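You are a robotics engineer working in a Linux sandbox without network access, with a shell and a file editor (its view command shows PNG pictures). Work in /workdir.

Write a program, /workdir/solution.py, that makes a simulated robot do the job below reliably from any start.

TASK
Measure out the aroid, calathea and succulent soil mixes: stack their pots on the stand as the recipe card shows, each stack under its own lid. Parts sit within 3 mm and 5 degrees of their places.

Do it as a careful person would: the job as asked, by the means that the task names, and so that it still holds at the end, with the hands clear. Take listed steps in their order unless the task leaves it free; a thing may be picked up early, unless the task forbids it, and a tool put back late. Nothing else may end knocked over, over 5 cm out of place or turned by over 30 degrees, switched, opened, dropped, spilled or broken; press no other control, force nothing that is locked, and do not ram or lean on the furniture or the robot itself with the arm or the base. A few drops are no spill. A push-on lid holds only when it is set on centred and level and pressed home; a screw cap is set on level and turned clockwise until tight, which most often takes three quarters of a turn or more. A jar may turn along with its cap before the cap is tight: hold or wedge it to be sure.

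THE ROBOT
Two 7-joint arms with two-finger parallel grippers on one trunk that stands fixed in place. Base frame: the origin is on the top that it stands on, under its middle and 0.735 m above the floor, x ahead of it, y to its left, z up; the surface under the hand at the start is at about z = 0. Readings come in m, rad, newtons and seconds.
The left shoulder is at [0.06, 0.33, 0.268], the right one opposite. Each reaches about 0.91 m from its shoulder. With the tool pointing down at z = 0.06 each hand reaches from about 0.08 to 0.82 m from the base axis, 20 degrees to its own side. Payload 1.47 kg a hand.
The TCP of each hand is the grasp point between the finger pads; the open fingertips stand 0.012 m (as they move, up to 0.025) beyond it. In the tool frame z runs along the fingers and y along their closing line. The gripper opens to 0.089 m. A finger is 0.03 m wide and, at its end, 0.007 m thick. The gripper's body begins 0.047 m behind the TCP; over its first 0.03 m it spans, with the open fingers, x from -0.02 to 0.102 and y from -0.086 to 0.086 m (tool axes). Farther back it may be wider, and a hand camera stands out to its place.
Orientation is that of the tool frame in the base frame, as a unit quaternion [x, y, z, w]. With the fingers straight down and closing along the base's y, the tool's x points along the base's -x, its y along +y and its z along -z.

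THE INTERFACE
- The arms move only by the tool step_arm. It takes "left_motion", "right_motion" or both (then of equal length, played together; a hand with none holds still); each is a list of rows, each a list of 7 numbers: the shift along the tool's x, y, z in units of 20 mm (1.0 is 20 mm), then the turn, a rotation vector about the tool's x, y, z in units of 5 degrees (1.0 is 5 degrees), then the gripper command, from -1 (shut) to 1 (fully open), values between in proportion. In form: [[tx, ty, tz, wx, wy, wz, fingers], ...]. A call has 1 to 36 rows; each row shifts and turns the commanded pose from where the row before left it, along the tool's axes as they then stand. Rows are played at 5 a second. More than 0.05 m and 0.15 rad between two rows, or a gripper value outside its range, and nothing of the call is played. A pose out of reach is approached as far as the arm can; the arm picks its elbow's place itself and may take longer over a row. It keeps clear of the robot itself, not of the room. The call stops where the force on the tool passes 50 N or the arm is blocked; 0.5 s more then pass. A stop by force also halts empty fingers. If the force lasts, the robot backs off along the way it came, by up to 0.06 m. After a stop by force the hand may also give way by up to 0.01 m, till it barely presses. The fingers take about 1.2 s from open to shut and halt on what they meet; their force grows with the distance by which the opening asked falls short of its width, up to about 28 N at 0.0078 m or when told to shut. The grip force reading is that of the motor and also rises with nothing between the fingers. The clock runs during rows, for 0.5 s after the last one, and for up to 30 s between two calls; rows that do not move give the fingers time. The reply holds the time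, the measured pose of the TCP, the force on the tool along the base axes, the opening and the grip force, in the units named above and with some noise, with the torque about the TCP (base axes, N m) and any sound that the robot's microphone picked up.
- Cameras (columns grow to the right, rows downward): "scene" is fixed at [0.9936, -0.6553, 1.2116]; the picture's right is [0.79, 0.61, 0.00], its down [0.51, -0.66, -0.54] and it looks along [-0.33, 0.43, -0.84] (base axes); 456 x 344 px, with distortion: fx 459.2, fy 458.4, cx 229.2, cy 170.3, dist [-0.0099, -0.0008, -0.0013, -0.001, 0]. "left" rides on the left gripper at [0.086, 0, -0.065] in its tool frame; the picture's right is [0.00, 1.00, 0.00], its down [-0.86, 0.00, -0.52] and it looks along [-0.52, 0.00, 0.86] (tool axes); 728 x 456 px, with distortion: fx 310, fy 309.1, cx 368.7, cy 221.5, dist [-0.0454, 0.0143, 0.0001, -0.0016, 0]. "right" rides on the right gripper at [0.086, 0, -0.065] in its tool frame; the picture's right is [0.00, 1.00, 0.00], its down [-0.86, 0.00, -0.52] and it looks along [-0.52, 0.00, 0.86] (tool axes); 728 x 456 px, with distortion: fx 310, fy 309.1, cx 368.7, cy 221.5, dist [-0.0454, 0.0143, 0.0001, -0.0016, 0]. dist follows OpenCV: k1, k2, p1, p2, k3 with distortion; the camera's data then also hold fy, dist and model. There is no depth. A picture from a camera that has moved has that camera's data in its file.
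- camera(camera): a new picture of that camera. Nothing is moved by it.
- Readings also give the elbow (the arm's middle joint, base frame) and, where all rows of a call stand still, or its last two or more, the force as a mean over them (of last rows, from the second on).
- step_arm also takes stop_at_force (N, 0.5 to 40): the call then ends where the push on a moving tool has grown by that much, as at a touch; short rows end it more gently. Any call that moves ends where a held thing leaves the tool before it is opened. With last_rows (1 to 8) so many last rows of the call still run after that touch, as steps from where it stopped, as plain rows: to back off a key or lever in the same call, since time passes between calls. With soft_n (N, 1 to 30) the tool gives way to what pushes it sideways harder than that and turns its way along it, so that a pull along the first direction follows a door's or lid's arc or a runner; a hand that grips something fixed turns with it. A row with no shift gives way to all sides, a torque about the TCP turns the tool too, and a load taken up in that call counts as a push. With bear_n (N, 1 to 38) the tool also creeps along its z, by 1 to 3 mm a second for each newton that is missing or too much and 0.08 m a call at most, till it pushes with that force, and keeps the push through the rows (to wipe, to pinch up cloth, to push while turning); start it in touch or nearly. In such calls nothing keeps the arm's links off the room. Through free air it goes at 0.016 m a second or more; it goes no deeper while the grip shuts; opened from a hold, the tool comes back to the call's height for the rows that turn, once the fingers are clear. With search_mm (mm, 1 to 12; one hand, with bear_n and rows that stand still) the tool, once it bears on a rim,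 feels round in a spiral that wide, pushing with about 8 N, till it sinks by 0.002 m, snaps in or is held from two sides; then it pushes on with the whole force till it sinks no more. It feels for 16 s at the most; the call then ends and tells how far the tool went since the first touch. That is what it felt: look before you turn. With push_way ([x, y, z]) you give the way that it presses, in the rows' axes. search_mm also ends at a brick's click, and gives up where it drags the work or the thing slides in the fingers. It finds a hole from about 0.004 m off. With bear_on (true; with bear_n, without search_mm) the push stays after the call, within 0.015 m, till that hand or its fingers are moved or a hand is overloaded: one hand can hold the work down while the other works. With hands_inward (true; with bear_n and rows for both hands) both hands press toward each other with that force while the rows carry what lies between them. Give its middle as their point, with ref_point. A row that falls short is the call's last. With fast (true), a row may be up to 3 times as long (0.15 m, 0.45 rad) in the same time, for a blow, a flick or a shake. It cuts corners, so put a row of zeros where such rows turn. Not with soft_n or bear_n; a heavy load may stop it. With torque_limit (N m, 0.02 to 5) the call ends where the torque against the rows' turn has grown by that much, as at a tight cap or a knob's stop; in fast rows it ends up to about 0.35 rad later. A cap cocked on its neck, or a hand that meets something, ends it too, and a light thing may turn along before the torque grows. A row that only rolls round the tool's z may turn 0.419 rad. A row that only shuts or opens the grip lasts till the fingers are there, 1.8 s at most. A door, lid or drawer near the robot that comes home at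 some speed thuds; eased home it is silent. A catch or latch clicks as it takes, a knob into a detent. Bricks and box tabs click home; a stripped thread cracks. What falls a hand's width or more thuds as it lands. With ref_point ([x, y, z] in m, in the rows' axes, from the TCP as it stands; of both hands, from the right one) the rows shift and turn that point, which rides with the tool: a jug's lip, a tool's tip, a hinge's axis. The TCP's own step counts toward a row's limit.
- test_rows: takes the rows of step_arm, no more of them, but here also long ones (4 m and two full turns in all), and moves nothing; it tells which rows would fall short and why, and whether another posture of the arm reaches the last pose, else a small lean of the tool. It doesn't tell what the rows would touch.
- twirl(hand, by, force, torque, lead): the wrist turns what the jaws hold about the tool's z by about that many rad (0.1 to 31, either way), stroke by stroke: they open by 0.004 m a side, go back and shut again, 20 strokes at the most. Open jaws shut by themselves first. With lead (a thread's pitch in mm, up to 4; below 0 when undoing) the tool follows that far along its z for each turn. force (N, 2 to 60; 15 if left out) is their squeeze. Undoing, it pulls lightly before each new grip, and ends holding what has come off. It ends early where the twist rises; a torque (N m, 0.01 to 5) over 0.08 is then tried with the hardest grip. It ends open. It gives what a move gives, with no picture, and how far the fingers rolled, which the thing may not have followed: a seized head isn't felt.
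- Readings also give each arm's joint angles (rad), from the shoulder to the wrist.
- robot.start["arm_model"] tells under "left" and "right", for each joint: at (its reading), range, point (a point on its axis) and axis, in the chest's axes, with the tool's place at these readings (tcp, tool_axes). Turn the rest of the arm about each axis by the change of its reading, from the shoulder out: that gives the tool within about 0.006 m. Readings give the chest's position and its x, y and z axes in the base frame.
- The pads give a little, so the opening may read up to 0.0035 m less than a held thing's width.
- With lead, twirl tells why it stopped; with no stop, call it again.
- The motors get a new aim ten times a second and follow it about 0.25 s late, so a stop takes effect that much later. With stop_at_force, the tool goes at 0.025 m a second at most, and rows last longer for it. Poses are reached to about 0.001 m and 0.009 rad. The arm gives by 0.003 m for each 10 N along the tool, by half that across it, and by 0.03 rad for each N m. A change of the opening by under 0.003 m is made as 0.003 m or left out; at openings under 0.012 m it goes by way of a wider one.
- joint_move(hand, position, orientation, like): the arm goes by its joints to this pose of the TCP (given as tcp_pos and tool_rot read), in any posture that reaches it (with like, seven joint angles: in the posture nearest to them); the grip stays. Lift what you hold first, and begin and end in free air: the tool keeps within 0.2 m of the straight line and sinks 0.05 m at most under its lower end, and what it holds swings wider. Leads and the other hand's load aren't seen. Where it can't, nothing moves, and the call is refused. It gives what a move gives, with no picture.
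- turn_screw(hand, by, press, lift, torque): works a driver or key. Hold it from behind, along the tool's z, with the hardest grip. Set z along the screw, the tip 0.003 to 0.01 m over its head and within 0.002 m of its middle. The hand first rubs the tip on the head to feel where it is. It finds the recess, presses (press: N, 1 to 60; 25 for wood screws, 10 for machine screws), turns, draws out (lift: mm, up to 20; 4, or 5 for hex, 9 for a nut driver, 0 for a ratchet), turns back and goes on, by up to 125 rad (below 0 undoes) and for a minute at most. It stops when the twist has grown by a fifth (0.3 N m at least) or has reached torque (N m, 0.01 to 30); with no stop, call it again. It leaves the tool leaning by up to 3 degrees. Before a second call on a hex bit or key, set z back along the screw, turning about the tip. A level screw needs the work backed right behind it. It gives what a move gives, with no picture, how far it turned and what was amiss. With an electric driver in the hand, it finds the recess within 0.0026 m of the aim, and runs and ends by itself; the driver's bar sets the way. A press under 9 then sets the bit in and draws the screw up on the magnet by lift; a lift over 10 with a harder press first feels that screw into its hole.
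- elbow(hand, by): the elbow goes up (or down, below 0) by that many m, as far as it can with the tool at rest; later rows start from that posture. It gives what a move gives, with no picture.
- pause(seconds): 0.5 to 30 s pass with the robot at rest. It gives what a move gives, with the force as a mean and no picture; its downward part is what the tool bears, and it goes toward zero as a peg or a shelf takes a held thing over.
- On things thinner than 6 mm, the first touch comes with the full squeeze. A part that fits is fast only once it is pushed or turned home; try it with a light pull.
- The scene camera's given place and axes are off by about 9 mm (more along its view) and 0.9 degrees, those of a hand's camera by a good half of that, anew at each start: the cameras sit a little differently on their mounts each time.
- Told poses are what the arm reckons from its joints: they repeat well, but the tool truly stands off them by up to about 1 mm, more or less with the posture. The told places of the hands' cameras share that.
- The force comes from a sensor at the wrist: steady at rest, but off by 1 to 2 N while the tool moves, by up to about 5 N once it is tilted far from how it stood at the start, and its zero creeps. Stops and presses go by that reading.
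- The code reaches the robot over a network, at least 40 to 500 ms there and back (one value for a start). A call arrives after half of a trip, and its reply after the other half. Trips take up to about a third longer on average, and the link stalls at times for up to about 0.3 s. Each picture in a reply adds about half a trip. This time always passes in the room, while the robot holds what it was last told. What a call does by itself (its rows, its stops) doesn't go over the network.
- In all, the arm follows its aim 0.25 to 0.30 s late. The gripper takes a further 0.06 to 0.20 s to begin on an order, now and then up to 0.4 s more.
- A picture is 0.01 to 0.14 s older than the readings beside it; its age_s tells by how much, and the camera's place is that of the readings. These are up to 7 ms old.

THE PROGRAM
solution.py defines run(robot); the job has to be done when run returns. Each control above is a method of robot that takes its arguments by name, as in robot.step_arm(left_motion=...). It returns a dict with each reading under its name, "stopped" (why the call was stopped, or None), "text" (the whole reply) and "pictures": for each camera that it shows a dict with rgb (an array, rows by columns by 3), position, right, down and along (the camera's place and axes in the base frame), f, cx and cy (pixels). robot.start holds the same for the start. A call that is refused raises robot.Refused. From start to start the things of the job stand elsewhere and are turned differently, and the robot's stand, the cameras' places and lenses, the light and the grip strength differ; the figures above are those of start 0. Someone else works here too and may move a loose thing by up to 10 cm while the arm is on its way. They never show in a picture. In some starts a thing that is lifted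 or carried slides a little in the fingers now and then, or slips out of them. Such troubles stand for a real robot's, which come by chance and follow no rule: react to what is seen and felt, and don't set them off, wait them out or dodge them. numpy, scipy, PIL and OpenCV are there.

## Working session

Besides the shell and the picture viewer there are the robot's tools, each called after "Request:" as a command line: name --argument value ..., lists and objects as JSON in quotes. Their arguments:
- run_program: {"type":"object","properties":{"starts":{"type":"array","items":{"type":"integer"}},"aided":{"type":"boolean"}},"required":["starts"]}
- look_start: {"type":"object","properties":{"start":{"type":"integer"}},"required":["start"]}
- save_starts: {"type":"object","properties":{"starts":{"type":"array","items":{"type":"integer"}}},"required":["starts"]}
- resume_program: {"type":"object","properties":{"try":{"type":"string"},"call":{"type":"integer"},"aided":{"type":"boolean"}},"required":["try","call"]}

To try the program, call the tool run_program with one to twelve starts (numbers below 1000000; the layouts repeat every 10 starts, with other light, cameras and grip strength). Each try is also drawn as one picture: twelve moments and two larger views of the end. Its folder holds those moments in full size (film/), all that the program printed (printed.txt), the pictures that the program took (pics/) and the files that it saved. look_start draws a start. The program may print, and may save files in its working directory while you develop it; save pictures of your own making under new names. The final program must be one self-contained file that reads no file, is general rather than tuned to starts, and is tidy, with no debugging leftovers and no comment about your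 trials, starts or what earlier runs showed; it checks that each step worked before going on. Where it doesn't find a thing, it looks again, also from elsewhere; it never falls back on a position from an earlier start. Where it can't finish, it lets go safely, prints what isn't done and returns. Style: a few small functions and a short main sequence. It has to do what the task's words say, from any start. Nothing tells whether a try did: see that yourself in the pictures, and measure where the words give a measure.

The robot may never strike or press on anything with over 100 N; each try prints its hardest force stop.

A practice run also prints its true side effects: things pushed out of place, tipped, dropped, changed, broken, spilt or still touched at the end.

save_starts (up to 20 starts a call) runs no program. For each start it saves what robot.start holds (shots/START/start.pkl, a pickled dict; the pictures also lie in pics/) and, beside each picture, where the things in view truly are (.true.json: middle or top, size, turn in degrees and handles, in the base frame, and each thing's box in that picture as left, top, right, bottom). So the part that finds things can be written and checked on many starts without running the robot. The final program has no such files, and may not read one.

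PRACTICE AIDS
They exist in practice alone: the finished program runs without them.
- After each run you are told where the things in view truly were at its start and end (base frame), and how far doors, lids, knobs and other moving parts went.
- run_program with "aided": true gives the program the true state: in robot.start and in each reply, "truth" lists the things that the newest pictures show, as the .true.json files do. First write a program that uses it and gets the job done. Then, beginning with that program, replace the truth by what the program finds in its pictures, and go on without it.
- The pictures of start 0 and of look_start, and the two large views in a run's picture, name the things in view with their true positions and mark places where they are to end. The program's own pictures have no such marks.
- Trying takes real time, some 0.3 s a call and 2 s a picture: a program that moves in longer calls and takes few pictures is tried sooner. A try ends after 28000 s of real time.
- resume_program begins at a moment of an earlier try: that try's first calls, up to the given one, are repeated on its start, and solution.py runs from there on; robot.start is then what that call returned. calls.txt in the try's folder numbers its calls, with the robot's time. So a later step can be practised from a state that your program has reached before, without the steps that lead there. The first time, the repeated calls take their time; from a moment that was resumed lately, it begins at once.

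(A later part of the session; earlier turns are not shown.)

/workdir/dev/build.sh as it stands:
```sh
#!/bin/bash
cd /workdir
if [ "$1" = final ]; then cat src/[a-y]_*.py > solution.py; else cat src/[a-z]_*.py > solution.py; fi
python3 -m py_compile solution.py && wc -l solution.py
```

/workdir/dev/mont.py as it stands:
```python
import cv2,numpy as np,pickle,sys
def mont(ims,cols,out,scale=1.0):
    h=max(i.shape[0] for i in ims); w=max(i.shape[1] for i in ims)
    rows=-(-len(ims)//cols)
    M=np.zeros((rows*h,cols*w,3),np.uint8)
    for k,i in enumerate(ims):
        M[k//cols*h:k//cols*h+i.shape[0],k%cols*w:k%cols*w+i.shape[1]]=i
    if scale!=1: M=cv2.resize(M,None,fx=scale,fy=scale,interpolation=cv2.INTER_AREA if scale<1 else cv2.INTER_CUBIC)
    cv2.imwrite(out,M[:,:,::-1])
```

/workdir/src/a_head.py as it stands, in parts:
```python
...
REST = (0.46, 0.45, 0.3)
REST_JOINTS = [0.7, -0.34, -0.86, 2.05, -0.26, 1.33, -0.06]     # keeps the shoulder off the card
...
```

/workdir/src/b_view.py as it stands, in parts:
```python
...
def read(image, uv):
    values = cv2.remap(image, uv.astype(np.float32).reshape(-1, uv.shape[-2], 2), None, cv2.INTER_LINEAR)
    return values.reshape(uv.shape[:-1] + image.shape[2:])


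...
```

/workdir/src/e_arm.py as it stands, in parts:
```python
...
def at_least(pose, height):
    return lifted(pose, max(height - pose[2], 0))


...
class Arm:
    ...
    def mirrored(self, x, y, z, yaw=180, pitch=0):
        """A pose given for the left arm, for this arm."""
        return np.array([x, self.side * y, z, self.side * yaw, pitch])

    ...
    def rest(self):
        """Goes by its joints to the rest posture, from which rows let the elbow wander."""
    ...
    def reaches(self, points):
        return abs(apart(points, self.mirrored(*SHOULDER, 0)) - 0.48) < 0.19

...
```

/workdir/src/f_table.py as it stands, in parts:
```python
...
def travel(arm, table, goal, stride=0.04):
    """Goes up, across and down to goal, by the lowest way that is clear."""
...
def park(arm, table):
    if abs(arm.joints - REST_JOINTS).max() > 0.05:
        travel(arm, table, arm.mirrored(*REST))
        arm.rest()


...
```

```bash
cd /workdir; cat src/f_table.py src/g_job.py src/z_dev.py
```

```text
# ---------------------------------------------------------------- the table

class Table:
    """What is known to stand on the table."""

    def __init__(self):
        self.card = np.array([0.32, 0.0, 0.0])
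        self.rings = np.zeros((0, 3))
        self.recipe = None
        self.stacks = [[] for _ in MIXES]
        self.loose = []

    def missing(self):
        """The parts still to place as (turn, mix, name): the pots level by level, then the lids."""
        return sorted((level if name in FILLS else 10 + mix, mix, name) for mix in range(3)
                      for level, name in enumerate(self.recipe[mix] + [MIXES[mix]]) if level >= len(self.stacks[mix]))

    def gaps(self, points, but=None):
        """How far each point is from the nearest thing."""
        x, y, yaw = self.card
        ahead, across = np.moveaxis((points[..., :2] - [x, y]) @ [[np.cos(yaw), -np.sin(yaw)], [np.sin(yaw), np.cos(yaw)]], -1, 0)
        z = points[..., 2]
        gaps = [np.max([ahead * np.cos(CARD_LEAN) + z * np.sin(CARD_LEAN), abs(across) - CARD_HALF_WIDTH,
                        z - CARD_LENGTH * np.cos(CARD_LEAN)], 0), z - MAT_Z + 0.02]
        for ring in self.rings:
            gaps.append(np.maximum((abs(points[..., :2] - ring[:2] - [0.009, 0]) - [0.056, 0.064]).max(-1), z - STAND_Z - FOOT))
        for thing in self.loose + sum(self.stacks, []):
            if thing is not but:
                lean = np.sin(np.radians(thing.tilt))
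                gaps.append(np.maximum(apart(points, thing.middle) - RADIUS - lean * thing.height / 2,
                                       z - thing.top[2] - lean * RADIUS))
        return np.min(gaps, 0)

    def room(self, arm, poses, but=None):
        """For each pose, how far the gripper and its load stay from everything."""
        return self.gaps(poses[:, None, :3] + arm.outline() @ tool_axes(poses).transpose(0, 2, 1), but).min(1)

    def spots(self, arm, height):
        """Points over the mat, away from its edges, within the arm's reach."""
        spots = patch(np.r_[0.49, self.rings[1, 1], height], 0.12, 0.4, 0.02).reshape(-1, 3)
        return spots[arm.reaches(spots)]

    def seat(self, arm, mix):
        """Where the foot of the next part of a stack belongs, as this arm sees it."""
        stack = self.stacks[mix]
        off_ring = stack[-1].top - self.rings[mix] if stack else np.zeros(3)
        return np.r_[(arm.rings[mix] + off_ring / 2)[:2], STAND_Z + len(stack) * (POT_HEIGHT - FOOT)]


def travel(arm, table, goal, stride=0.04):
    """Goes up, across and down to goal, by the lowest way that is clear."""
    front = np.r_[max(FRONT_X + 0.01, arm.tcp[0]), arm.pose[1:]]
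    for height in np.arange(CARRY_Z, 0.32, 0.01):
        for way in ([arm.pose, goal], [arm.pose, front, goal]):
            way = [at_least(pose, height) for pose in way]
            if min(table.room(arm, line(a, b, 0.015)).min() for a, b in zip(way, way[1:])) > 0.014:
                return arm.move(*way, goal, stride=stride)
    return arm.move(at_least(arm.pose, 0.32), at_least(goal, 0.32), goal, stride=stride)


def park(arm, table):
    if abs(arm.joints - REST_JOINTS).max() > 0.05:
        travel(arm, table, arm.mirrored(*REST))
        arm.rest()


def look_from(arm, table, pose):
    travel(arm, table, pose)
    return arm.look()


def look_over(arm, table, point, yaw=180):
    """A picture of a point from nearly straight above, from as near as there is room."""
    pose = np.r_[point + 0.09 * UP, arm.side * yaw, 0]
    pose[:3] -= 0.05 * tool_axes(pose)[:, 0]
    reach = pose[:2] - SHOULDER * [1, arm.side]
    pose[:2] += unit(reach) * max(0.27 - np.linalg.norm(reach), 0)      # nearer, the elbow swings far back
    poses = np.array([lifted(pose, by) for by in np.arange(0, 0.2, 0.01)])
    return look_from(arm, table, poses[np.argmax(table.room(arm, poses) > 0.016)])


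SURVEY = [(0.5, 0.42, 0.27, 180, 15), (0.46, 0.42, 0.27, 260, 15), (0.47, 0.16, 0.27, 260, 15), (0.5, 0.12, 0.27, 180, 15),
          (0.47, 0.08, 0.27, 90, 15), (0.48, 0.32, 0.27, 90, 15), (0.42, 0.3, 0.27, 180, 5)]


def overview(arm, table, attempt):
    """Pictures of the arm's side of the table, from other places at each attempt."""
    arm.width = WIDE_OPEN
    park(arm, table)
    aside = 0.03 * circle(5)[2 * attempt % 5] * (attempt > 0)
    return [look_from(arm, table, arm.mirrored(x + aside[0], y + aside[1], *rest)) for x, y, *rest in SURVEY]


def find_stand(arm, table, wide, attempt):
    """Finds the rings, and from them the error of the arm's camera."""
    first = look_from(arm, table, np.array([0.4 + 0.03 * (attempt % 3), 0.04, 0.27, arm.side * 180, 25]))
    rings = [find_ring(first, mix, np.array([0.42, 0.04, RING_Z]), 0.25) for mix in range(3)]
    if any(ring is None for ring in rings):
        raise Setback("the stand was not found")
    close = [look_over(arm, table, ring + 0.01 * UP) for ring in rings]
    turned = [look_over(arm, table, rings[1] + rise * UP, yaw) for rise, yaw in ((0.02, 260), (0.12, 225), (0.02, 90))]
    arm.mount, arm.rings = calibrate([first] + close + turned + wide, np.array(rings))
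    table.rings = arm.rings


def find_recipe(arm, table):
    """Reads the card until two readings agree."""
    readings = []
    for y in (0.06, 0.0, 0.1, 0.03, -0.03):
        view = look_from(arm, table, np.array([0.41, y, 0.325, arm.side * 180, -32]))
        pose = find_card(view)
        recipe = read_card(view, pose)
        if recipe and recipe in readings:
            table.card, table.recipe = pose, recipe
            return
        readings.append(recipe)
    raise Setback("the card could not be read")


def find_things(table, views, wanted):
    """The loose things in the pictures, named after the wanted parts that they look like."""
    things, table.loose = [], []
    for place in round_places(views, patch(np.array([0.45, 0.0, 0.036]), 0.21, 0.6, 0.0015), 0.11):
        unlike = unlikeness(views, place)
        if table.gaps(place) > 0 and min(unlike.values()) < 2:
            thing = fit_resting(views, Thing(min(unlike, key=unlike.get) in MIXES, place, UP))
            if thing.score > 0.18 and table.gaps(thing.top) > 0.008:
                things.append(thing)
    things = [a for a in things if not any(apart(a.middle, b.middle) < 0.04 and b.score > a.score for b in things)]
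    costs = np.array([[unlike[name] for name in wanted]
                      for unlike in (unlikeness(views, t.top - (not t.lid) * 0.009 * t.axis) for t in things)])
    costs = np.minimum(costs.reshape(len(things), len(wanted)), 1.8)
    for row, column in zip(*linear_sum_assignment(costs)):
        if costs[row, column] < 1.8 and things[row].lid == (wanted[column] in MIXES):
            things[row].name = wanted[column]
    return things


# ---------------------------------------------------------------- picking and placing

def grasp_pose(thing, yaw):
    x, y, z = thing.middle + thing.axis * 0.004
    return np.array([x, y, max(z - 0.004 + GRASP_HEIGHT - thing.height / 2, MAT_Z + 0.028), yaw, 0])


def best_grasp(arm, table, thing):
    """The grasp with most room; a leaning thing is taken across its lean."""
    outward = np.degrees(np.arctan2(arm.side * thing.top[1] - SHOULDER[1], thing.top[0] - SHOULDER[0]))
    yaws = np.arange(60, 301, 15)
    if thing.tilt > 5:
        yaws = (arm.side * np.degrees(np.arctan2(thing.axis[1], thing.axis[0])) % 180) + np.array([0, 180])
    poses = np.array([grasp_pose(thing, arm.side * yaw) for yaw in yaws])
    merit = np.minimum(table.room(arm, poses, thing), 0.02) - 2e-5 * abs(yaws - 180) - (abs(yaws - 180 - outward) > 115)
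    return poses[merit.argmax()]


def refit(views, thing):
    """The thing's pose from close pictures; it has to be where it was."""
    found = fit_resting(views, thing) if thing.foot[2] < STAND_Z - 0.01 else fit(views, thing, np.eye(3), LEVEL)
    if found.score < 0.22 or apart(found.top, thing.top) > 0.012:
        raise Setback(f"the {thing.name} was no longer in its place")
    return found


def see_held(arm, near):
    """The held thing's pose in the tool frame, as the camera sees it now."""
    view, thing = arm.look(), arm.in_room(near)
    ray, across = unit(thing.top - view.place), arm.tool[:, 1]
    shifts = [3 * ray, np.cross(ray, across), 0.5 * across]
    same = fit([view], thing, shifts)
    slid = fit([view], thing, shifts, [1.5 * across], reach=(4, 14, 1, 8))
    return arm.in_hand(slid if slid.score > 1.15 * same.score else same)


def pick(arm, table, thing):
    arm.width = GRASP_OPENING
    pose = best_grasp(arm, table, thing)
    above = look_over(arm, table, thing.top, arm.side * pose[3])
    found = refit([above], thing)
    over = at_least(grasp_pose(found, pose[3]), found.top[2] + 0.035 + RADIUS * np.sin(np.radians(found.tilt)))
    beside = look_from(arm, table, over)
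    found = refit([above, beside], found)
    if found.tilt == 0:
        found = fit([above], found, LEVEL)
    if fit([beside], found, LEVEL).score < 0.6 * found.score:
        raise Setback(f"the {thing.name} was no longer in its place")
    pose = grasp_pose(found, pose[3])
    arm.settle(np.r_[pose[:2], over[2:]], 0.001)
    if arm.feel(pose, 0.005, 5):
        raise Setback(f"a finger met something beside the {thing.name}")
    arm.fingers(0)
    table.loose.remove(thing)
    if not abs(arm.opening - 2 * RADIUS) < 0.004:
        raise Setback(f"the {thing.name} was not gripped")
    arm.held = arm.in_hand(found)
    arm.held = replace(arm.held, top=arm.held.top * [1, 0, 1], axis=unit(arm.held.axis * [1, 0, 1]))
    arm.seen = see_held(arm, arm.held)
    if arm.seen.score < 0.3:
        raise Setback(f"the {thing.name} was gripped badly")
    if np.linalg.norm(arm.seen.foot - arm.held.foot) > 0.003:
        arm.held = arm.seen


def sits_well(arm):
    """Whether the held thing stands upright and far enough out of the fingers to be stacked."""
    return abs(arm.held.axis[0]) < 0.07 and arm.held.foot[2] > GRASP_HEIGHT - 0.0035


def check_held(arm):
    """Follows a slide of the held thing in the fingers; tells whether it still sits well."""
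    seen = see_held(arm, arm.seen)
    if seen.score < 0.3:
        raise Setback(f"the {arm.held.name} was not in the fingers as it should be")
    slid, ray = seen.foot - arm.seen.foot, unit(seen.top - CAMERA_AT)
    if abs(np.cross(slid, ray)[1]) > 0.0008 or np.linalg.norm(slid) > 0.0025:
        arm.held = replace(arm.held, top=arm.held.top + (seen.top - arm.seen.top) * [1, 0, 1],
                           axis=unit(arm.held.axis + seen.axis - arm.seen.axis))
        arm.seen = seen
    return sits_well(arm)


def let_go(arm):
    """Opens the fingers and rises clear of what they held."""
    arm.held = None
    arm.fingers(RELEASE_OPENING)
    arm.move(lifted(arm.pose, 0.05))


def set_down(arm, table):
    """Stands the held thing upright on the nearest free spot of the mat."""
    spots = table.spots(arm, MAT_Z)
    room = table.room(arm, np.array([arm.pose_for(spot + 0.01 * UP) for spot in spots]))
    spot = spots[np.argmax(np.minimum(room, 0.02) - 0.02 * apart(spots, arm.tcp))]
    travel(arm, table, arm.pose_for(spot + 0.02 * UP), CARRY_STRIDE)
    arm.feel(arm.pose_for(spot - 0.012 * UP), 0.002, 3)
    thing = arm.in_room(arm.held)
    let_go(arm)
    table.loose.append(replace(thing, top=np.r_[thing.top[:2], MAT_Z + thing.height], axis=UP))


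def safest_way(arm, table, thing, mix):
    """The risk and the two points of the way to a stack that leads least over other things."""
    front = np.r_[FRONT_X, arm.side * max(arm.side * table.rings[mix, 1], -0.14), 0.025]
    vias, risk = table.spots(arm, front[2]), 0
    for end in (np.r_[thing.top[:2], front[2]], front):
        gaps = table.gaps(np.linspace(end, vias, 25), thing)
        risk += apart(vias, end) * (0.03 + np.clip((RADIUS + 0.01 - gaps) / 0.01, 0, 1).mean(0))
    return risk.min(), [vias[risk.argmin()], front]


def carry(arm, table, way):
    for x, y, _ in way:
        travel(arm, table, np.array([x, y, CARRY_Z, arm.side * 180, 0]), CARRY_STRIDE)


def insert(arm, seat):
    """Lowers the held thing into its seat, trying places around it where it lands on the rim.

    Tells whether it is in; it is not if it has slid too far in the fingers."""
    over = arm.pose_for(seat + (FOOT + 0.016) * UP)
    arm.move(at_least(arm.pose, over[2]), over, stride=CARRY_STRIDE)
    for offset in np.r_[[[0, 0, 0]], 0.0012 * circle(6), 0.0024 * circle(10)]:
        if not check_held(arm):
            return False
        arm.settle(arm.pose_for(seat + offset + (FOOT + 0.003) * UP))
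        if not arm.feel(arm.pose_for(seat + offset - 0.008 * UP), 0.001, 3):
            break
        if arm.in_room(arm.held).foot[2] < seat[2] + 0.0035:
            return True
        arm.move(lifted(arm.pose, 0.005))
    raise Setback(f"the {arm.held.name} did not go into its seat")


def check_stack(arm, table, mix, thing):
    """Looks whether thing sits on its stack; if it sits there askew, it counts as loose."""
    seat = table.seat(arm, mix)
    expected = replace(thing, top=seat + thing.height * UP, axis=UP)
    views = [look_over(arm, table, expected.top)]
    views.append(look_from(arm, table, np.r_[expected.top + 0.055 * UP, arm.side * 180, 0]))
    seated = fit(views[:1], expected, LEVEL, reach=(3, 3))
    free = fit(views, fit(views, expected, 1.5 * np.eye(3), reach=(8, 8, 6)), np.eye(3), LEVEL)
    seated.score = fit(views, seated, np.eye(3)).score
    if seated.score > max(0.22, 0.8 * free.score) and apart(seated.top, seat) < 0.003:
        table.stacks[mix].append(replace(seated, top=seated.top - arm.rings[mix] + table.rings[mix]))
    elif free.score > 0.25:
        table.loose.append(free)
    else:
        raise Setback(f"the {thing.name} was not on its stack")


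# ---------------------------------------------------------------- the job

def survey(arms, table, attempt):
    """Finds the stand and reads the card, unless that is done, and finds the loose parts."""
    views = []
    for arm in arms:
        park(arm, table)
    for arm in arms:
        wide = overview(arm, table, attempt)
        if arm.rings is None:
            find_stand(arm, table, wide, attempt)
        if table.recipe is None:
            find_recipe(arm, table)
        park(arm, table)
        views += wide
    table.loose = find_things(table, views, [name for *_, name in table.missing()])


def next_part(arms, table):
    """Of the parts whose turn it is, the one with the safest way: its arm, itself, its mix and that way."""
    missing, choices = table.missing(), []
    for turn, mix, name in missing:
        for thing in table.loose:
            if turn == missing[0][0] and thing.name == name:
                arm = arms[0] if thing.top[1] > 0 else arms[1]
                risk, way = safest_way(arm, table, thing, mix)
                choices.append((risk, (arm, thing, mix, way)))
    if not choices:
        raise Setback(f"no {missing[0][2]} was found")
    return min(choices, key=lambda choice: choice[0])[1]


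def add_part(arms, table):
    """Puts the next part on its stack; one that sits badly in the fingers is set down to be taken anew."""
    arm, thing, mix, way = next_part(arms, table)
    pick(arm, table, thing)
    if sits_well(arm):
        carry(arm, table, way)
    if check_held(arm) and insert(arm, table.seat(arm, mix)):
        let_go(arm)
        check_stack(arm, table, mix, thing)
    else:
        set_down(arm, table)
    park(arm, table)


def build(arms, table, attempt):
    survey(arms, table, attempt)
    for _ in range(2 * len(table.missing()) + 2):
        if not table.missing():
            return
        add_part(arms, table)
    raise Setback("the parts kept sitting badly in the fingers")


def back_off(arm, table):
    """Sets down what is still held, and takes the open hand out of the way."""
    if arm.width < RELEASE_OPENING:
        arm.play(np.tile(arm.pose, (3, 1)))
        if arm.held and abs(arm.opening - 2 * RADIUS) < 0.004 and arm.tcp[2] > 0.05:
            set_down(arm, table)
        else:
            let_go(arm)
    park(arm, table)


def works(step, *arguments):
    try:
        step(*arguments)
    except Setback as setback:
        print(f"Setback: {setback}.")
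        return False
    return True


def run(robot):
    arms, table = [Arm(robot, "left"), Arm(robot, "right")], Table()
    for arm in arms:
        works(arm.rest)
    for attempt in range(ATTEMPTS):
        if works(build, arms, table, attempt):
            print("The three stacks stand under their lids.")
            return
        for arm in arms:
            any(works(back_off, arm, table) for _ in range(3))
    left = ", ".join(f"{name} for {MIXES[mix]}" for _, mix, name in table.missing()) if table.recipe else "everything"
    print(f"Not done: {left}.")


# ================= development only
import pickle as _pk, time as _tm, traceback as _tb
np.set_printoptions(precision=1, suppress=True, linewidth=200)
_LOG, _SH, _ST = open("log.txt", "w"), [], {"t": 0, "calls": 0, "j1": {}}
def _log(*a): print("%4d %5.0f" % (_ST["calls"], _ST["t"]), *a, file=_LOG, flush=True)
def _d(t): return "%s top%s tilt%.0f s%.2f" % (t.name, t.top * 1000, t.tilt, t.score)
def _h(t): return "foot%s pitch%.1f s%.2f" % (t.foot * 1000, np.degrees(np.arcsin(t.axis[0])), t.score)
_note = Arm.note
def note(self, reply):
    _note(self, reply); _ST["t"] = reply.get("time_s", 0); self.reply = reply
    e = reply[self.hand + "_elbow"]; v = np.array([self.joints[0], -self.joints[0], e[0], -abs(e[1]), e[2]])
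    _ST["j1"][self.hand] = np.minimum(_ST["j1"].get(self.hand, v), v)
    if reply.get("truth"): _ST["truth"] = reply["truth"]
    if "sound" in reply.get("text", "") or "thud" in reply.get("text", ""): _log("SOUND", [l for l in reply["text"].splitlines() if "sound" in l or "thud" in l])
    if "text" in reply and _ST["t"]: _ST["calls"] += 1
    if reply.get("stopped") and "as was asked" not in reply["stopped"]: _log("STOP", self.hand, reply["stopped"][:110], self.tcp * 1000, self.opening)
Arm.note = note
def look(self):
    o = self.robot.camera(camera=self.hand); p = o["pictures"][self.hand]; _ST["calls"] += 1
    import sys
    f, tags = sys._getframe(1), []
    while f and len(tags) < 6: tags.append(f.f_code.co_name); f = f.f_back
    _SH.append(dict({k: v for k, v in p.items() if k != "rgb"}, jpg=cv2.imencode(".png", p["rgb"], [cv2.IMWRITE_PNG_COMPRESSION, 1])[1], hand=self.hand, tag=[t for t in tags if t not in ("w", "<listcomp>")],
                    truth=o.get("truth"), tcp=self.tcp, rot=self.tool, opening=self.opening, mount=self.mount, call=_ST["calls"], j=self.joints,
                    held=self.held and self.in_room(self.held).__dict__))
    if self.held and o.get("truth"):
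        m = self.in_room(self.held).middle; t = min(o["truth"], key=lambda t: np.linalg.norm(t["centre"] - m))
        _log("      truth-held", self.tool.T @ (t["centre"] - m) * 1000, "tilt", t["tilt"])
    return View(p, self.tcp, self.tool, self.opening, self.mount)
Arm.look = look
_feel = Arm.feel
def feel(self, goal, stride, force):
    r = _feel(self, goal, stride, force)
    if r or self.held: _log("   feel", r, "tcp-goal", (self.tcp - goal[:3]) * 1000, "F", np.array(self.reply[self.hand + "_force"]), "foot z %.1f" % (self.in_room(self.held).foot[2] * 1000) if self.held else "")
    return r
Arm.feel = feel
def _wrap(name, before=None, after=None):
    f = globals()[name]
    def w(*a, **k):
        if before: _log(name, before(*a))
        try: r = f(*a, **k)
        except Setback as e:
            _log("SETBACK in", name, e, "pic", len(_SH)); raise
        if after: _log("  ", name, "->", after(r, *a))
        return r
    globals()[name] = w
_wrap("find_stand", None, lambda r, arm, t, *a: (arm.hand, arm.mount * 1000, arm.rings.ravel() * 1000))
_wrap("find_recipe", None, lambda r, arm, t: (t.recipe, t.card * 1000))
_wrap("find_things", None, lambda r, *a: "pic %d\n" % len(_SH) + "\n".join("        " + _d(t) for t in r))
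_wrap("pick", lambda arm, t, th: "%s %s pic %d" % (arm.hand, _d(th), len(_SH)), lambda r, arm, *a: "yaw %.0f op %.1f j1 %.2f held %s" % (arm.pose[3], arm.opening * 1000, arm.joints[0], _h(arm.held)))
_wrap("refit", None, lambda r, *a: _d(r))
_wrap("see_held", None, lambda r, *a: _h(r))
_wrap("set_down", lambda arm, t: arm.hand)
_wrap("insert", lambda arm, seat: seat * 1000, lambda r, *a: r)
_wrap("carry", lambda arm, t, way: np.array(way)[:, :2].ravel() * 1000)
_wrap("check_stack", None, lambda r, arm, t, mix, th: "n=%d " % len(t.stacks[mix]) + (t.stacks[mix] and "%s off %s" % (_d(t.stacks[mix][-1]), (t.stacks[mix][-1].top - t.rings[mix])[:2] * 1000) or ""))
_run = run
def run(robot):
    try: _run(robot)
    except Exception:
        _log(_tb.format_exc()); print(_tb.format_exc()[-600:])
    _log("END j1min,-j1max,elbow x,-y,z", {k: (v * 100).round() for k, v in _ST["j1"].items()}, "cpu %.0f" % _tm.process_time()); _pk.dump(_SH, open("shots.pkl", "wb"))
```

```bash
cd /workdir; cat dev/load.py dev/summ.sh dev/ends.py dev/x_drop.py; ls dev runs keep; df -h . | tail -1; du -sh runs
```

```text
import sys,pickle,glob,os,time
sys.path.insert(0,'/workdir/dev')
from mont import mont
exec(''.join(open(f).read() for f in sorted(glob.glob('/workdir/src/[a-y]_*.py'))))
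np.set_printoptions(precision=2,suppress=True,linewidth=170)
STARTS=[20,22,24,25,26,29,31,33]
def mk(s,m=np.zeros(6)):
    v=View(s,s['tcp'],s['rot'],s['opening'],m); v.s=s; return v
def load(st):
    S=pickle.load(open(f'/workdir/runs/006_start{st}/shots.pkl','rb'))
    cal=pickle.load(open('/workdir/dev/cal.pkl','rb'))[st]
    return [mk(s,cal[s['hand']][0]) for s in S],cal,pickle.load(open(f'/workdir/runs/006_start{st}/truth.pkl','rb'))
def crop(v,c,curves,half=110,z=4,gain=1):
    u=v.pixels(c); x0,y0=int(u[0])-half,int(u[1])-half
    M=np.float32([[z,0,-x0*z+(z-1)/2],[0,z,-y0*z+(z-1)/2]])
    im=cv2.warpAffine(np.clip(v.rgb*gain,0,255).astype(np.uint8),M,(2*half*z,2*half*z),flags=cv2.INTER_CUBIC)
    for P,col in curves:
        for q in (v.pixels(P)-[x0,y0])*z+(z-1)/2: cv2.circle(im,(int(round(q[0])),int(round(q[1]))),1,col,-1)
    return im
def shots(run):
    S=pickle.load(open(f'/workdir/runs/{run}/shots.pkl','rb'))
    return S
def vw(s):
    s=dict(s,rgb=cv2.imdecode(s['jpg'],1)); return mk(s,s['mount'])
def surveys(S):
    """groups of overview views, with final mounts"""
    mounts={s['hand']:s['mount'] for s in S}
    idx=[i for i,s in enumerate(S) if 'overview' in s['tag']]
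    return [[vw(dict(S[i],mount=mounts[S[i]['hand']],i=i)) for i in idx[k:k+14]] for k in range(0,len(idx)-13,14)]
def truth_of(views):
    T={}
    for v in views:
        for t in v.s['truth'] or []: T[tuple(t['centre'])]=t
    return list(T.values())
#!/bin/bash
for d in /workdir/runs/$1_start*; do echo "== ${d##*_}" hops $(( $(grep -c "feel True" $d/log.txt) - $(grep -c "insert -> True" $d/log.txt) - $(grep -c " set_down" $d/log.txt) )) regrips $(grep -c " set_down" $d/log.txt) $(grep END $d/log.txt | sed 's/.*END j1min,-j1max,elbow x,-y,z//; s/array//g; s/[][{}(.]//g; s/  */ /g'); grep -h "SETBACK\|Trace\|Error" $d/log.txt | cut -c1-130; grep -h STOP $d/log.txt | awk '{print "     at",$(NF-3),$(NF-2),$(NF-1),$NF}'; done
import sys,glob,cv2; sys.path.insert(0,'/workdir/dev')
from mont import mont
ims=[cv2.imread(sorted(glob.glob(d+'/film/*.png'))[-1])[:,:,::-1] for d in sorted(glob.glob(f'/workdir/runs/{sys.argv[1]}_start*'))]
print(ims[0].shape)
mont([cv2.resize(i[60:260,60:300],None,fx=1.5,fy=1.5,interpolation=cv2.INTER_CUBIC) for i in ims],5,'/workdir/v/a.png',1)

def _run(robot):
    arms, table = [Arm(robot, "left"), Arm(robot, "right")], Table()
    survey(arms, table, 0)
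    rng = np.random.default_rng(int(abs(arms[0].mount[0]) * 1e7))
    left = list(table.loose); rng.shuffle(left)
    while len(left) > 3:
        a = left.pop()
        same = [t for t in left if (t.top[1] > 0) == (a.top[1] > 0) and t.top[0] > 0.46 and t.top[0] < 0.6]
        if not same or a.tilt: continue
        b = same[0]; left.remove(b)
        arm = arms[0] if a.top[1] > 0 else arms[1]
        try:
            pick(arm, table, a)
            d, ang, way = rng.uniform(0.01, 0.05), rng.uniform(0, 6.28), rng.uniform(-0.5, 0.5)
            spot = b.top + d * np.array([np.cos(ang), np.sin(ang), 0]); dr = np.array([np.sin(way), -arm.side * np.cos(way), 0])
            z = CARRY_Z
            travel(arm, table, np.r_[(spot - 0.02 * dr)[:2], z, arm.side * 180, 0], CARRY_STRIDE)
            arm.width = 0.066; arm.held = None
            arm.play(np.array([np.r_[arm.tcp + dr * 0.012 * k, arm.pose[3:]] for k in (1, 2, 3, 4)]))
            arm.move(lifted(arm.pose, 0.08)); arm.look()
            T = _SH[-1]["truth"]
            _log("DROP", a.name, "on", b.name, "d %.0f" % (d * 1000), [(t["name"], t["centre"], t["tilt"]) for t in T if apart(np.array(t["centre"]), spot) < 0.2 and (t["tilt"] > 2 or t["centre"][2] > 0.029 or apart(np.array(t["centre"]), spot) < 0.05)])
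            table.loose.append(replace(a, top=np.r_[spot[:2], 0.075]))
            park(arm, table)
        except Setback as e:
            works(back_off, arm, table)
    for k in (1, 2):
        for arm in arms:
            overview(arm, table, k); park(arm, table)
dev:
base.py
base2.py
build.sh
c_010_start40.pkl
c_010_start41.pkl
c_010_start42.pkl
c_010_start43.pkl
c_010_start44.pkl
c_010_start45.pkl
cal.pkl
cal0.pkl
cands.py
cstat.py
e2.py
e3.py
e4.py
e5.py
e6.py
ends.py
feat.pkl
kin.py
load.py
mont.py
route.py
summ.sh
t1.py
t10.py
t11.py
t12.py
t2.py
t3.py
t4.py
t5.py
t6.py
t7.py
t8.py
t9.py
v1.py
vis0.py
x_drop.py

keep:
src_012

runs:
002_start0
003_start0
004_start0
005_start0
006_start20
006_start22
006_start24
006_start25
006_start26
006_start29
006_start31
006_start33
007_start21
007_start25
007_start31
008_start21
008_start22
009_start21
009_start22
010_start40
010_start41
010_start42
010_start43
010_start44
010_start45
011_start56
011_start57
011_start58
011_start59
012_start60
012_start61
012_start62
012_start63
012_start64
012_start65
012_start66
012_start67
012_start68
012_start69
/dev/vda        252G  5.6G   76G   7% /
4.1G	runs
```

```bash
cd /workdir; bash dev/summ.sh 012; cat dev/cands.py dev/cstat.py; tail -25 runs/012_start66/log.txt | cut -c1-200
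```

```text
== start60 hops 9 regrips 2 'left': -18, -159, -5, -48, 42), 'right': -12, -135, -5, -51, 46) cpu 73
 319   563 SETBACK in carry stopped in row 19 (right hand): the held thing left the tool; the commanded pose is now the measured o
     at [509.2 14.4 89.5] 0.0212
== start61 hops 8 regrips 0 'left': -18, -145, -8, -46, 44), 'right': -12, -145, -6, -46, 43) cpu 59
== start62 hops 3 regrips 1 'left': -17, -157, -6, -48, 42), 'right': -12, -164, -7, -49, 45) cpu 77
  74   158 SETBACK in pick the coir was no longer in its place pic 32
== start63 hops 5 regrips 0 'left': -17, -186, -5, -51, 44), 'right': -11, -152, -7, -47, 45) cpu 56
== start64 hops 6 regrips 3 'left': -10, -154, -8, -49, 44), 'right': -21, -148, -5, -46, 43) cpu 81
  74   160 SETBACK in pick the coir was no longer in its place pic 32
== start65 hops 0 regrips 1 'left': -18, -169, -4, -50, 42), 'right': -14, -151, -6, -45, 43) cpu 56
== start66 hops 8 regrips 0 'left': -3, -143, -5, -49, 46), 'right': -39, -138, -5, -44, 36) cpu 59
== start67 hops 0 regrips 0 'left': -44, -136, -5, -45, 42), 'right': 9, -189, -8, -49, 46) cpu 61
 348   698 SETBACK in carry stopped in row 8 (left hand): the held thing left the tool; the commanded pose is now the measured one
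     at [510. -76.6 90.1] 0.0228
== start68 hops 5 regrips 0 'left': -17, -149, -7, -46, 44), 'right': -12, -146, -2, -49, 43) cpu 57
== start69 hops 1 regrips 1 'left': -19, -176, -8, -51, 46), 'right': -13, -147, -5, -47, 43) cpu 56
exec(open('/workdir/dev/load.py').read())
def cls(n): return [k for k in FILLS+MIXES if k in n][0]
def looks_of(views, middle):
    disc = (middle + circle(24)[:, None] * np.linspace(0.003, 0.014, 12)[:, None]).reshape(-1, 3)
    mat = patch(np.array([0.5, 0.03, MAT_Z]), 0.13, 0.36, 0.005)
    looks = []
    for view in views:
        if view.sample(view.clear, disc).min() > 0.99 and unit(view.place - middle)[2] > 0.6:
            light = np.log(view.sample(view.rgb, disc) + 5)
            ground = np.median(view.sample(view.rgb, mat)[view.sample(view.clear, mat) > 0.99], 0)
            r, g, b = np.median(light, 0) - np.log(ground + 5)
            looks.append([(r + g + b) / 3, r - g, g - b, np.ptp(np.percentile(light.mean(1), [15, 85]))])
    return np.array(looks)
for run in sys.argv[1:]:
    S=shots(run); out=[]
    log=open(f'/workdir/runs/{run}/log.txt').read()
    import re
    rings=np.array([float(x) for x in re.search(r"find_stand -> \('right', array\(.*?\), array\(\[(.*?)\]",log).group(1).split(',')]).reshape(3,3)/1000
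    card=np.array([float(x) for x in re.search(r"find_recipe -> .*array\(\[(.*?)\]",log).group(1).split(',')])/1000
    for k,V in enumerate(surveys(S)[:3]):
        T=truth_of(V); tb=Table(); tb.rings=rings; tb.card=card
        for p in round_places(V,patch(np.array([0.45,0,0.036]),.21,.6,.0015),0.08):
            u=unlikeness(V,p)
            if not(tb.gaps(p)>-0.02 and apart(rings,p).min()>0.04): continue
            t=fit_resting(V,Thing(min(u,key=u.get) in MIXES,p,UP)); m=t.top-(not t.lid)*0.009*t.axis
            tr=min(T,key=lambda q:apart(np.array(q['centre']),t.middle)); d=apart(np.array(tr['centre']),t.middle)
            name=cls(tr['name']) if d<0.008 else ('succulent' if min(u,key=u.get)=='succulent' and t.score>0.5 else ('near' if d<0.045 else 'false'))
            out.append(dict(run=run,k=k,p=p,u0=u,u=unlikeness(V,m),looks=looks_of(V,m),score=t.score,tilt=t.tilt,name=name,d=d,ttilt=tr['tilt'],top=t.top,ring=apart(rings,t.top).min()))
    pickle.dump(out,open(f'/workdir/dev/c_{run}.pkl','wb'))
import pickle,glob,numpy as np
np.set_printoptions(precision=2,suppress=True,linewidth=170)
C=sum((pickle.load(open(f,'rb')) for f in sorted(glob.glob('/workdir/dev/c_*.pkl'))),[])
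for n in sorted({c['name'] for c in C}-{'false','near'}):
    L=[c for c in C if c['name']==n]
    own=np.array([c['u'][n] for c in L]); oth=np.array([min(v for k,v in c['u'].items() if k!=n) for c in L]); sc=[c['score'] for c in L]
    D=np.concatenate([np.array(sorted(c['looks'].tolist()))[:(len(c['looks'])+1)//2] for c in L])
    print("%-10s n%3d score %.2f..%.2f own med %.2f max %.2f margin min %.2f"%(n,len(L),min(sc),max(sc),np.median(own),own.max(),(oth-own).min()),D.mean(0),D.std(0),'views',min(len(c['looks']) for c in L),'tilt err',max(abs(c['tilt']-c['ttilt']) for c in L).round())
for c in C:
    if c['name'] in('false','near') and c['score']>0.15 and min(c['u'].values())<1.7: print(c['run'],c['k'],c['name'],c['top'],"s%.2f"%c['score'],min(c['u'],key=c['u'].get),"%.2f"%min(c['u'].values()),"ring %.3f"%c['ring'])
 492   832    refit -> calathea top[532.2 159.8  29. ] tilt0 s0.46
 496   837    see_held -> foot[ 0.2 -0.  31.4] pitch0.2 s0.51
 496   837    pick -> yaw 180 op 52.8 j1 0.80 held foot[-0.5  0.  31.3] pitch0.2 s0.51
 496   837 carry [510.  115.4 510.  115.4]
 499   841    see_held -> foot[ 0.4 -0.1 31.6] pitch0.2 s0.43
 499   841 insert [402.7 116.  183. ]
 501   845    see_held -> foot[ 0.5  0.1 31.7] pitch0.2 s0.51
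 506   853    feel True tcp-goal [-0.1 -0.2  8.3] F [-0.1  0.8  0.7] foot z 183.3
 506   853    insert -> True
 512   860    check_stack -> n=6 calathea top[402.7 115.9 203. ] tilt0 s0.58 off [0.8 0.6]
 514   865 pick right succulent top[ 572.8 -300.    29. ] tilt0 s0.68 pic 150
 516   868    refit -> succulent top[ 572.4 -299.8   29. ] tilt0 s0.76
 518   871    refit -> succulent top[ 572.4 -300.    29. ] tilt0 s0.70
 522   876    see_held -> foot[ 0.2 -0.6 31. ] pitch0.0 s0.65
 522   876    pick -> yaw -180 op 52.3 j1 0.62 held foot[-0.1 -0.  30.7] pitch0.0 s0.76
 522   876 carry [ 550.  -144.6  510.   140. ]
 525   883    see_held -> foot[ 0.5 -0.6 30.7] pitch-0.0 s0.54
 525   883 insert [402.  207.7 153. ]
 527   886    see_held -> foot[ 0.1 -0.5 30.9] pitch0.0 s0.57
 531   893    feel True tcp-goal [-0.2  0.5  8.8] F [ 0.2 -1.5  1.5] foot z 153.8
 531   893    insert -> True
 537   900    check_stack -> n=5 succulent top[402.1 208.7 173. ] tilt0 s0.64 off [0.1 1. ]
 572   969    find_things -> pic 171

 572   969 END j1min,-j1max,elbow x,-y,z {'left': array([  -3., -143.,   -5.,  -49.,   46.]), 'right': array([ -39., -138.,   -5.,  -44.,   36.])} cpu 59
```

```bash
cd /workdir; ls runs/012_start66; cat runs/012_start66/printed.txt; sed -n 535,545p runs/012_start66/calls.txt | cut -c1-250; cat dev/kin.py; cat dev/route.py
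```

```text
calls.txt
film
film.png
log.txt
pics
printed.txt
shots.pkl
solution.py
Setback: a place was out of reach.
The three stacks stand under their lids.
535 898.1 s camera
536 900.3 s step_arm
537 900.4 s camera
538 902.5 s step_arm
539 908.0 s step_arm
540 908.9 s joint_move
541 911.2 s step_arm
542 911.3 s camera
543 915.3 s step_arm
544 915.4 s camera
545 918.6 s step_arm
import pickle, numpy as np
from scipy.spatial.transform import Rotation as R
from scipy.optimize import least_squares
np.set_printoptions(precision=2, suppress=True, linewidth=200)
st=pickle.load(open('/workdir/shots/0/start.pkl','rb'))
M=st['arm_model']['left']
def fk(q):
    T=np.eye(4); pts=[]
    for j,a in zip([dict(at=M['at'][i],point=np.array(M['point'][i]),axis=M['axis'][i]) for i in range(7)],q):
        pts.append(T[:3,:3]@j['point']+T[:3,3])
        r=R.from_rotvec(np.array(j['axis'])*(a-j['at'])).as_matrix(); S=np.eye(4); S[:3,:3]=r; S[:3,3]=j['point']-r@j['point']; T=T@S
    return T[:3,:3]@M['tcp']+T[:3,3]+[0,0,.268], T[:3,:3]@np.array(M['tool_axes']).T, np.array(pts)+[0,0,.268]
def ik(pose,j1,q0=np.array([.6,-.4,-.8,2.3,-.3,1.1,0])):
    A=R.from_euler("ZY",[pose[3],pose[4]+180],degrees=True).as_matrix()
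    def f(x):
        p,r,_=fk(np.r_[j1,x]); return np.r_[p-pose[:3],0.3*R.from_matrix(r.T@A).as_rotvec()]
    s=least_squares(f,q0[1:]); return np.r_[j1,s.x],s.cost
if __name__=="__main__":
    print(M.keys()); print(fk(st['left_joint angles']))
    for pose in ([.42,.48,.3,180,0],[.46,.45,.3,180,0],[.346,.318,.27,180,15],[.37,.3,.27,180,15],[.42,.3,.27,180,5],[.28,.35,.135,180,0],[.33,.35,.135,180,0],[.33,.35,.04,180,0],[.39,.04,.27,180,25]):
        for j1 in (0.2,0.7,1.1):
            q,c=ik(np.array(pose),j1); print(pose,q,"%.0e"%c,"elbow",fk(q)[2][3])
exec(open('/workdir/dev/load.py').read())
import json
from scipy.sparse.csgraph import dijkstra
from scipy.sparse import csr_matrix
def cls(n): return [k for k in FILLS+MIXES if k in n][0]
REC=[['coir','bark','perlite','bark','charcoal','aroid'],['coir','coir','bark','coir','perlite','calathea'],['grit','coir','grit','perlite']]
def layout(k):
    T={}
    for f in glob.glob(f'/workdir/shots/{k}/pics/*.true.json'):
        j=json.load(open(f)); j=j if isinstance(j,list) else j.get('things',j)
        for t in j:
            if 'pot' in t['name'] or 'lid' in t['name']: T[tuple(t['centre'])]=cls(t['name'])
    return [(n,np.array(c[:2])) for c,n in T.items()]
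RY={4:.05,6:.1,7:0,8:0,9:0}
def hazard(P,others,ry,r=0.052):
    h=np.zeros(P.shape[:-1])
    for n,c in others: h=np.maximum(h,np.clip((r-np.linalg.norm(P-c,axis=-1))/0.01+0.5,0,1))
    stand=(abs(P-[0.41,0.015+ry])-[0.056,0.156]).max(-1)
    return np.maximum(h,np.clip((0.026-stand)/0.01+.5,0,1))
def cost(path,others,ry,r=0.052):
    t=np.linspace(0,1,30)[:,None]; H=L=0
    for a,b in zip(path,path[1:]):
        a,b=np.broadcast_arrays(a,b); l=np.linalg.norm(b-a,axis=-1)
        H=H+hazard(a[...,None,:]+t*(b-a)[...,None,:],others,ry,r).mean(-1)*l; L=L+l
    return H,L
G=lattice(np.arange(0.33,0.631,0.02),np.arange(-0.46,0.5,0.02)).reshape(-1,2)
def plan(c,g,others,ry,mode):
    if mode==0: return [c,g]
    H,L=cost([c,G,g],others,ry,0.057); v=G[np.argmin(H+0.03*L)]
    if mode==1: return [c,v,g]
    p=[c,v,v,g]
    for it in range(4):
        k=1+it%2; q=list(p); q[k]=G; H,L=cost(q,others,ry,0.057); p[k]=G[np.argmin(H+0.03*L)]
    return p
for greedy,mode in ((0,0),(1,0),(0,1),(1,1),(2,1),(2,2)):
    tot=np.zeros(3)
    for k in range(10):
        T=layout(k); ry=RY.get(k,0); lv=[0,0,0]
        while True:
            nx=[m for m in range(3) if lv[m]<len(REC[m])]
            if not nx: break
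            low=min(lv[m] for m in nx); nx=[m for m in nx if lv[m]<=low+(greedy==2) and (greedy<2 or lv[m]<=low or all(lv[o]>=lv[m]-1 for o in nx))]
            if not greedy: nx=nx[:1]
            opts=[]
            for m in nx:
                for i,(n,c) in enumerate(T):
                    if n==REC[m][lv[m]]:
                        o=T[:i]+T[i+1:]; g=np.array([0.51,-0.077+0.092*m+ry]); p=plan(c,g,o,ry,mode); H,L=cost(p,o,ry,0.057)
                        opts.append(((H+0.03*L) if greedy else np.linalg.norm(c-[.4,.015+ry]),m,i,p))
            if not opts: lv[nx[0]]+=1; continue
            _,m,i,p=min(opts,key=lambda o:o[0]); T.pop(i); lv[m]+=1; H,L=cost(p,T,ry); tot+=[H,L,1]
    print(greedy,mode,"hazard m/part %.3f length %.3f"%(tot[0]/tot[2],tot[1]/tot[2]),tot[2])
```

```bash
cd /workdir; python3 - <<'E'
import re
p='src/f_table.py'; s=open(p).read()
s=s.replace('''        for way in ([arm.pose, goal], [arm.pose, front, goal]):
''','''        for way in [[arm.pose, goal]] + [[arm.pose, front, goal]] * int(arm.reaches(front)):
''')
s=s.replace('''def park(arm, table):
    if abs(arm.joints - REST_JOINTS).max() > 0.05:
        travel(arm, table, arm.mirrored(*REST))
        arm.rest()
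''','''def park(arm, table):
    """Rises above everything, toward the arm's own side, and takes the rest posture."""
    if abs(arm.joints - REST_JOINTS).max() > 0.05:
        travel(arm, table, at_least((2 * arm.pose + arm.mirrored(*REST)) / 3, REST[2]))
        arm.rest()
''')
open(p,'w').write(s)
p='src/g_job.py'; s=open(p).read()
open(p,'w').write(s)
E
dev/build.sh; rm -rf runs/00[2-5]_* runs/007* runs/008* runs/009*
```

```text
948 solution.py
```

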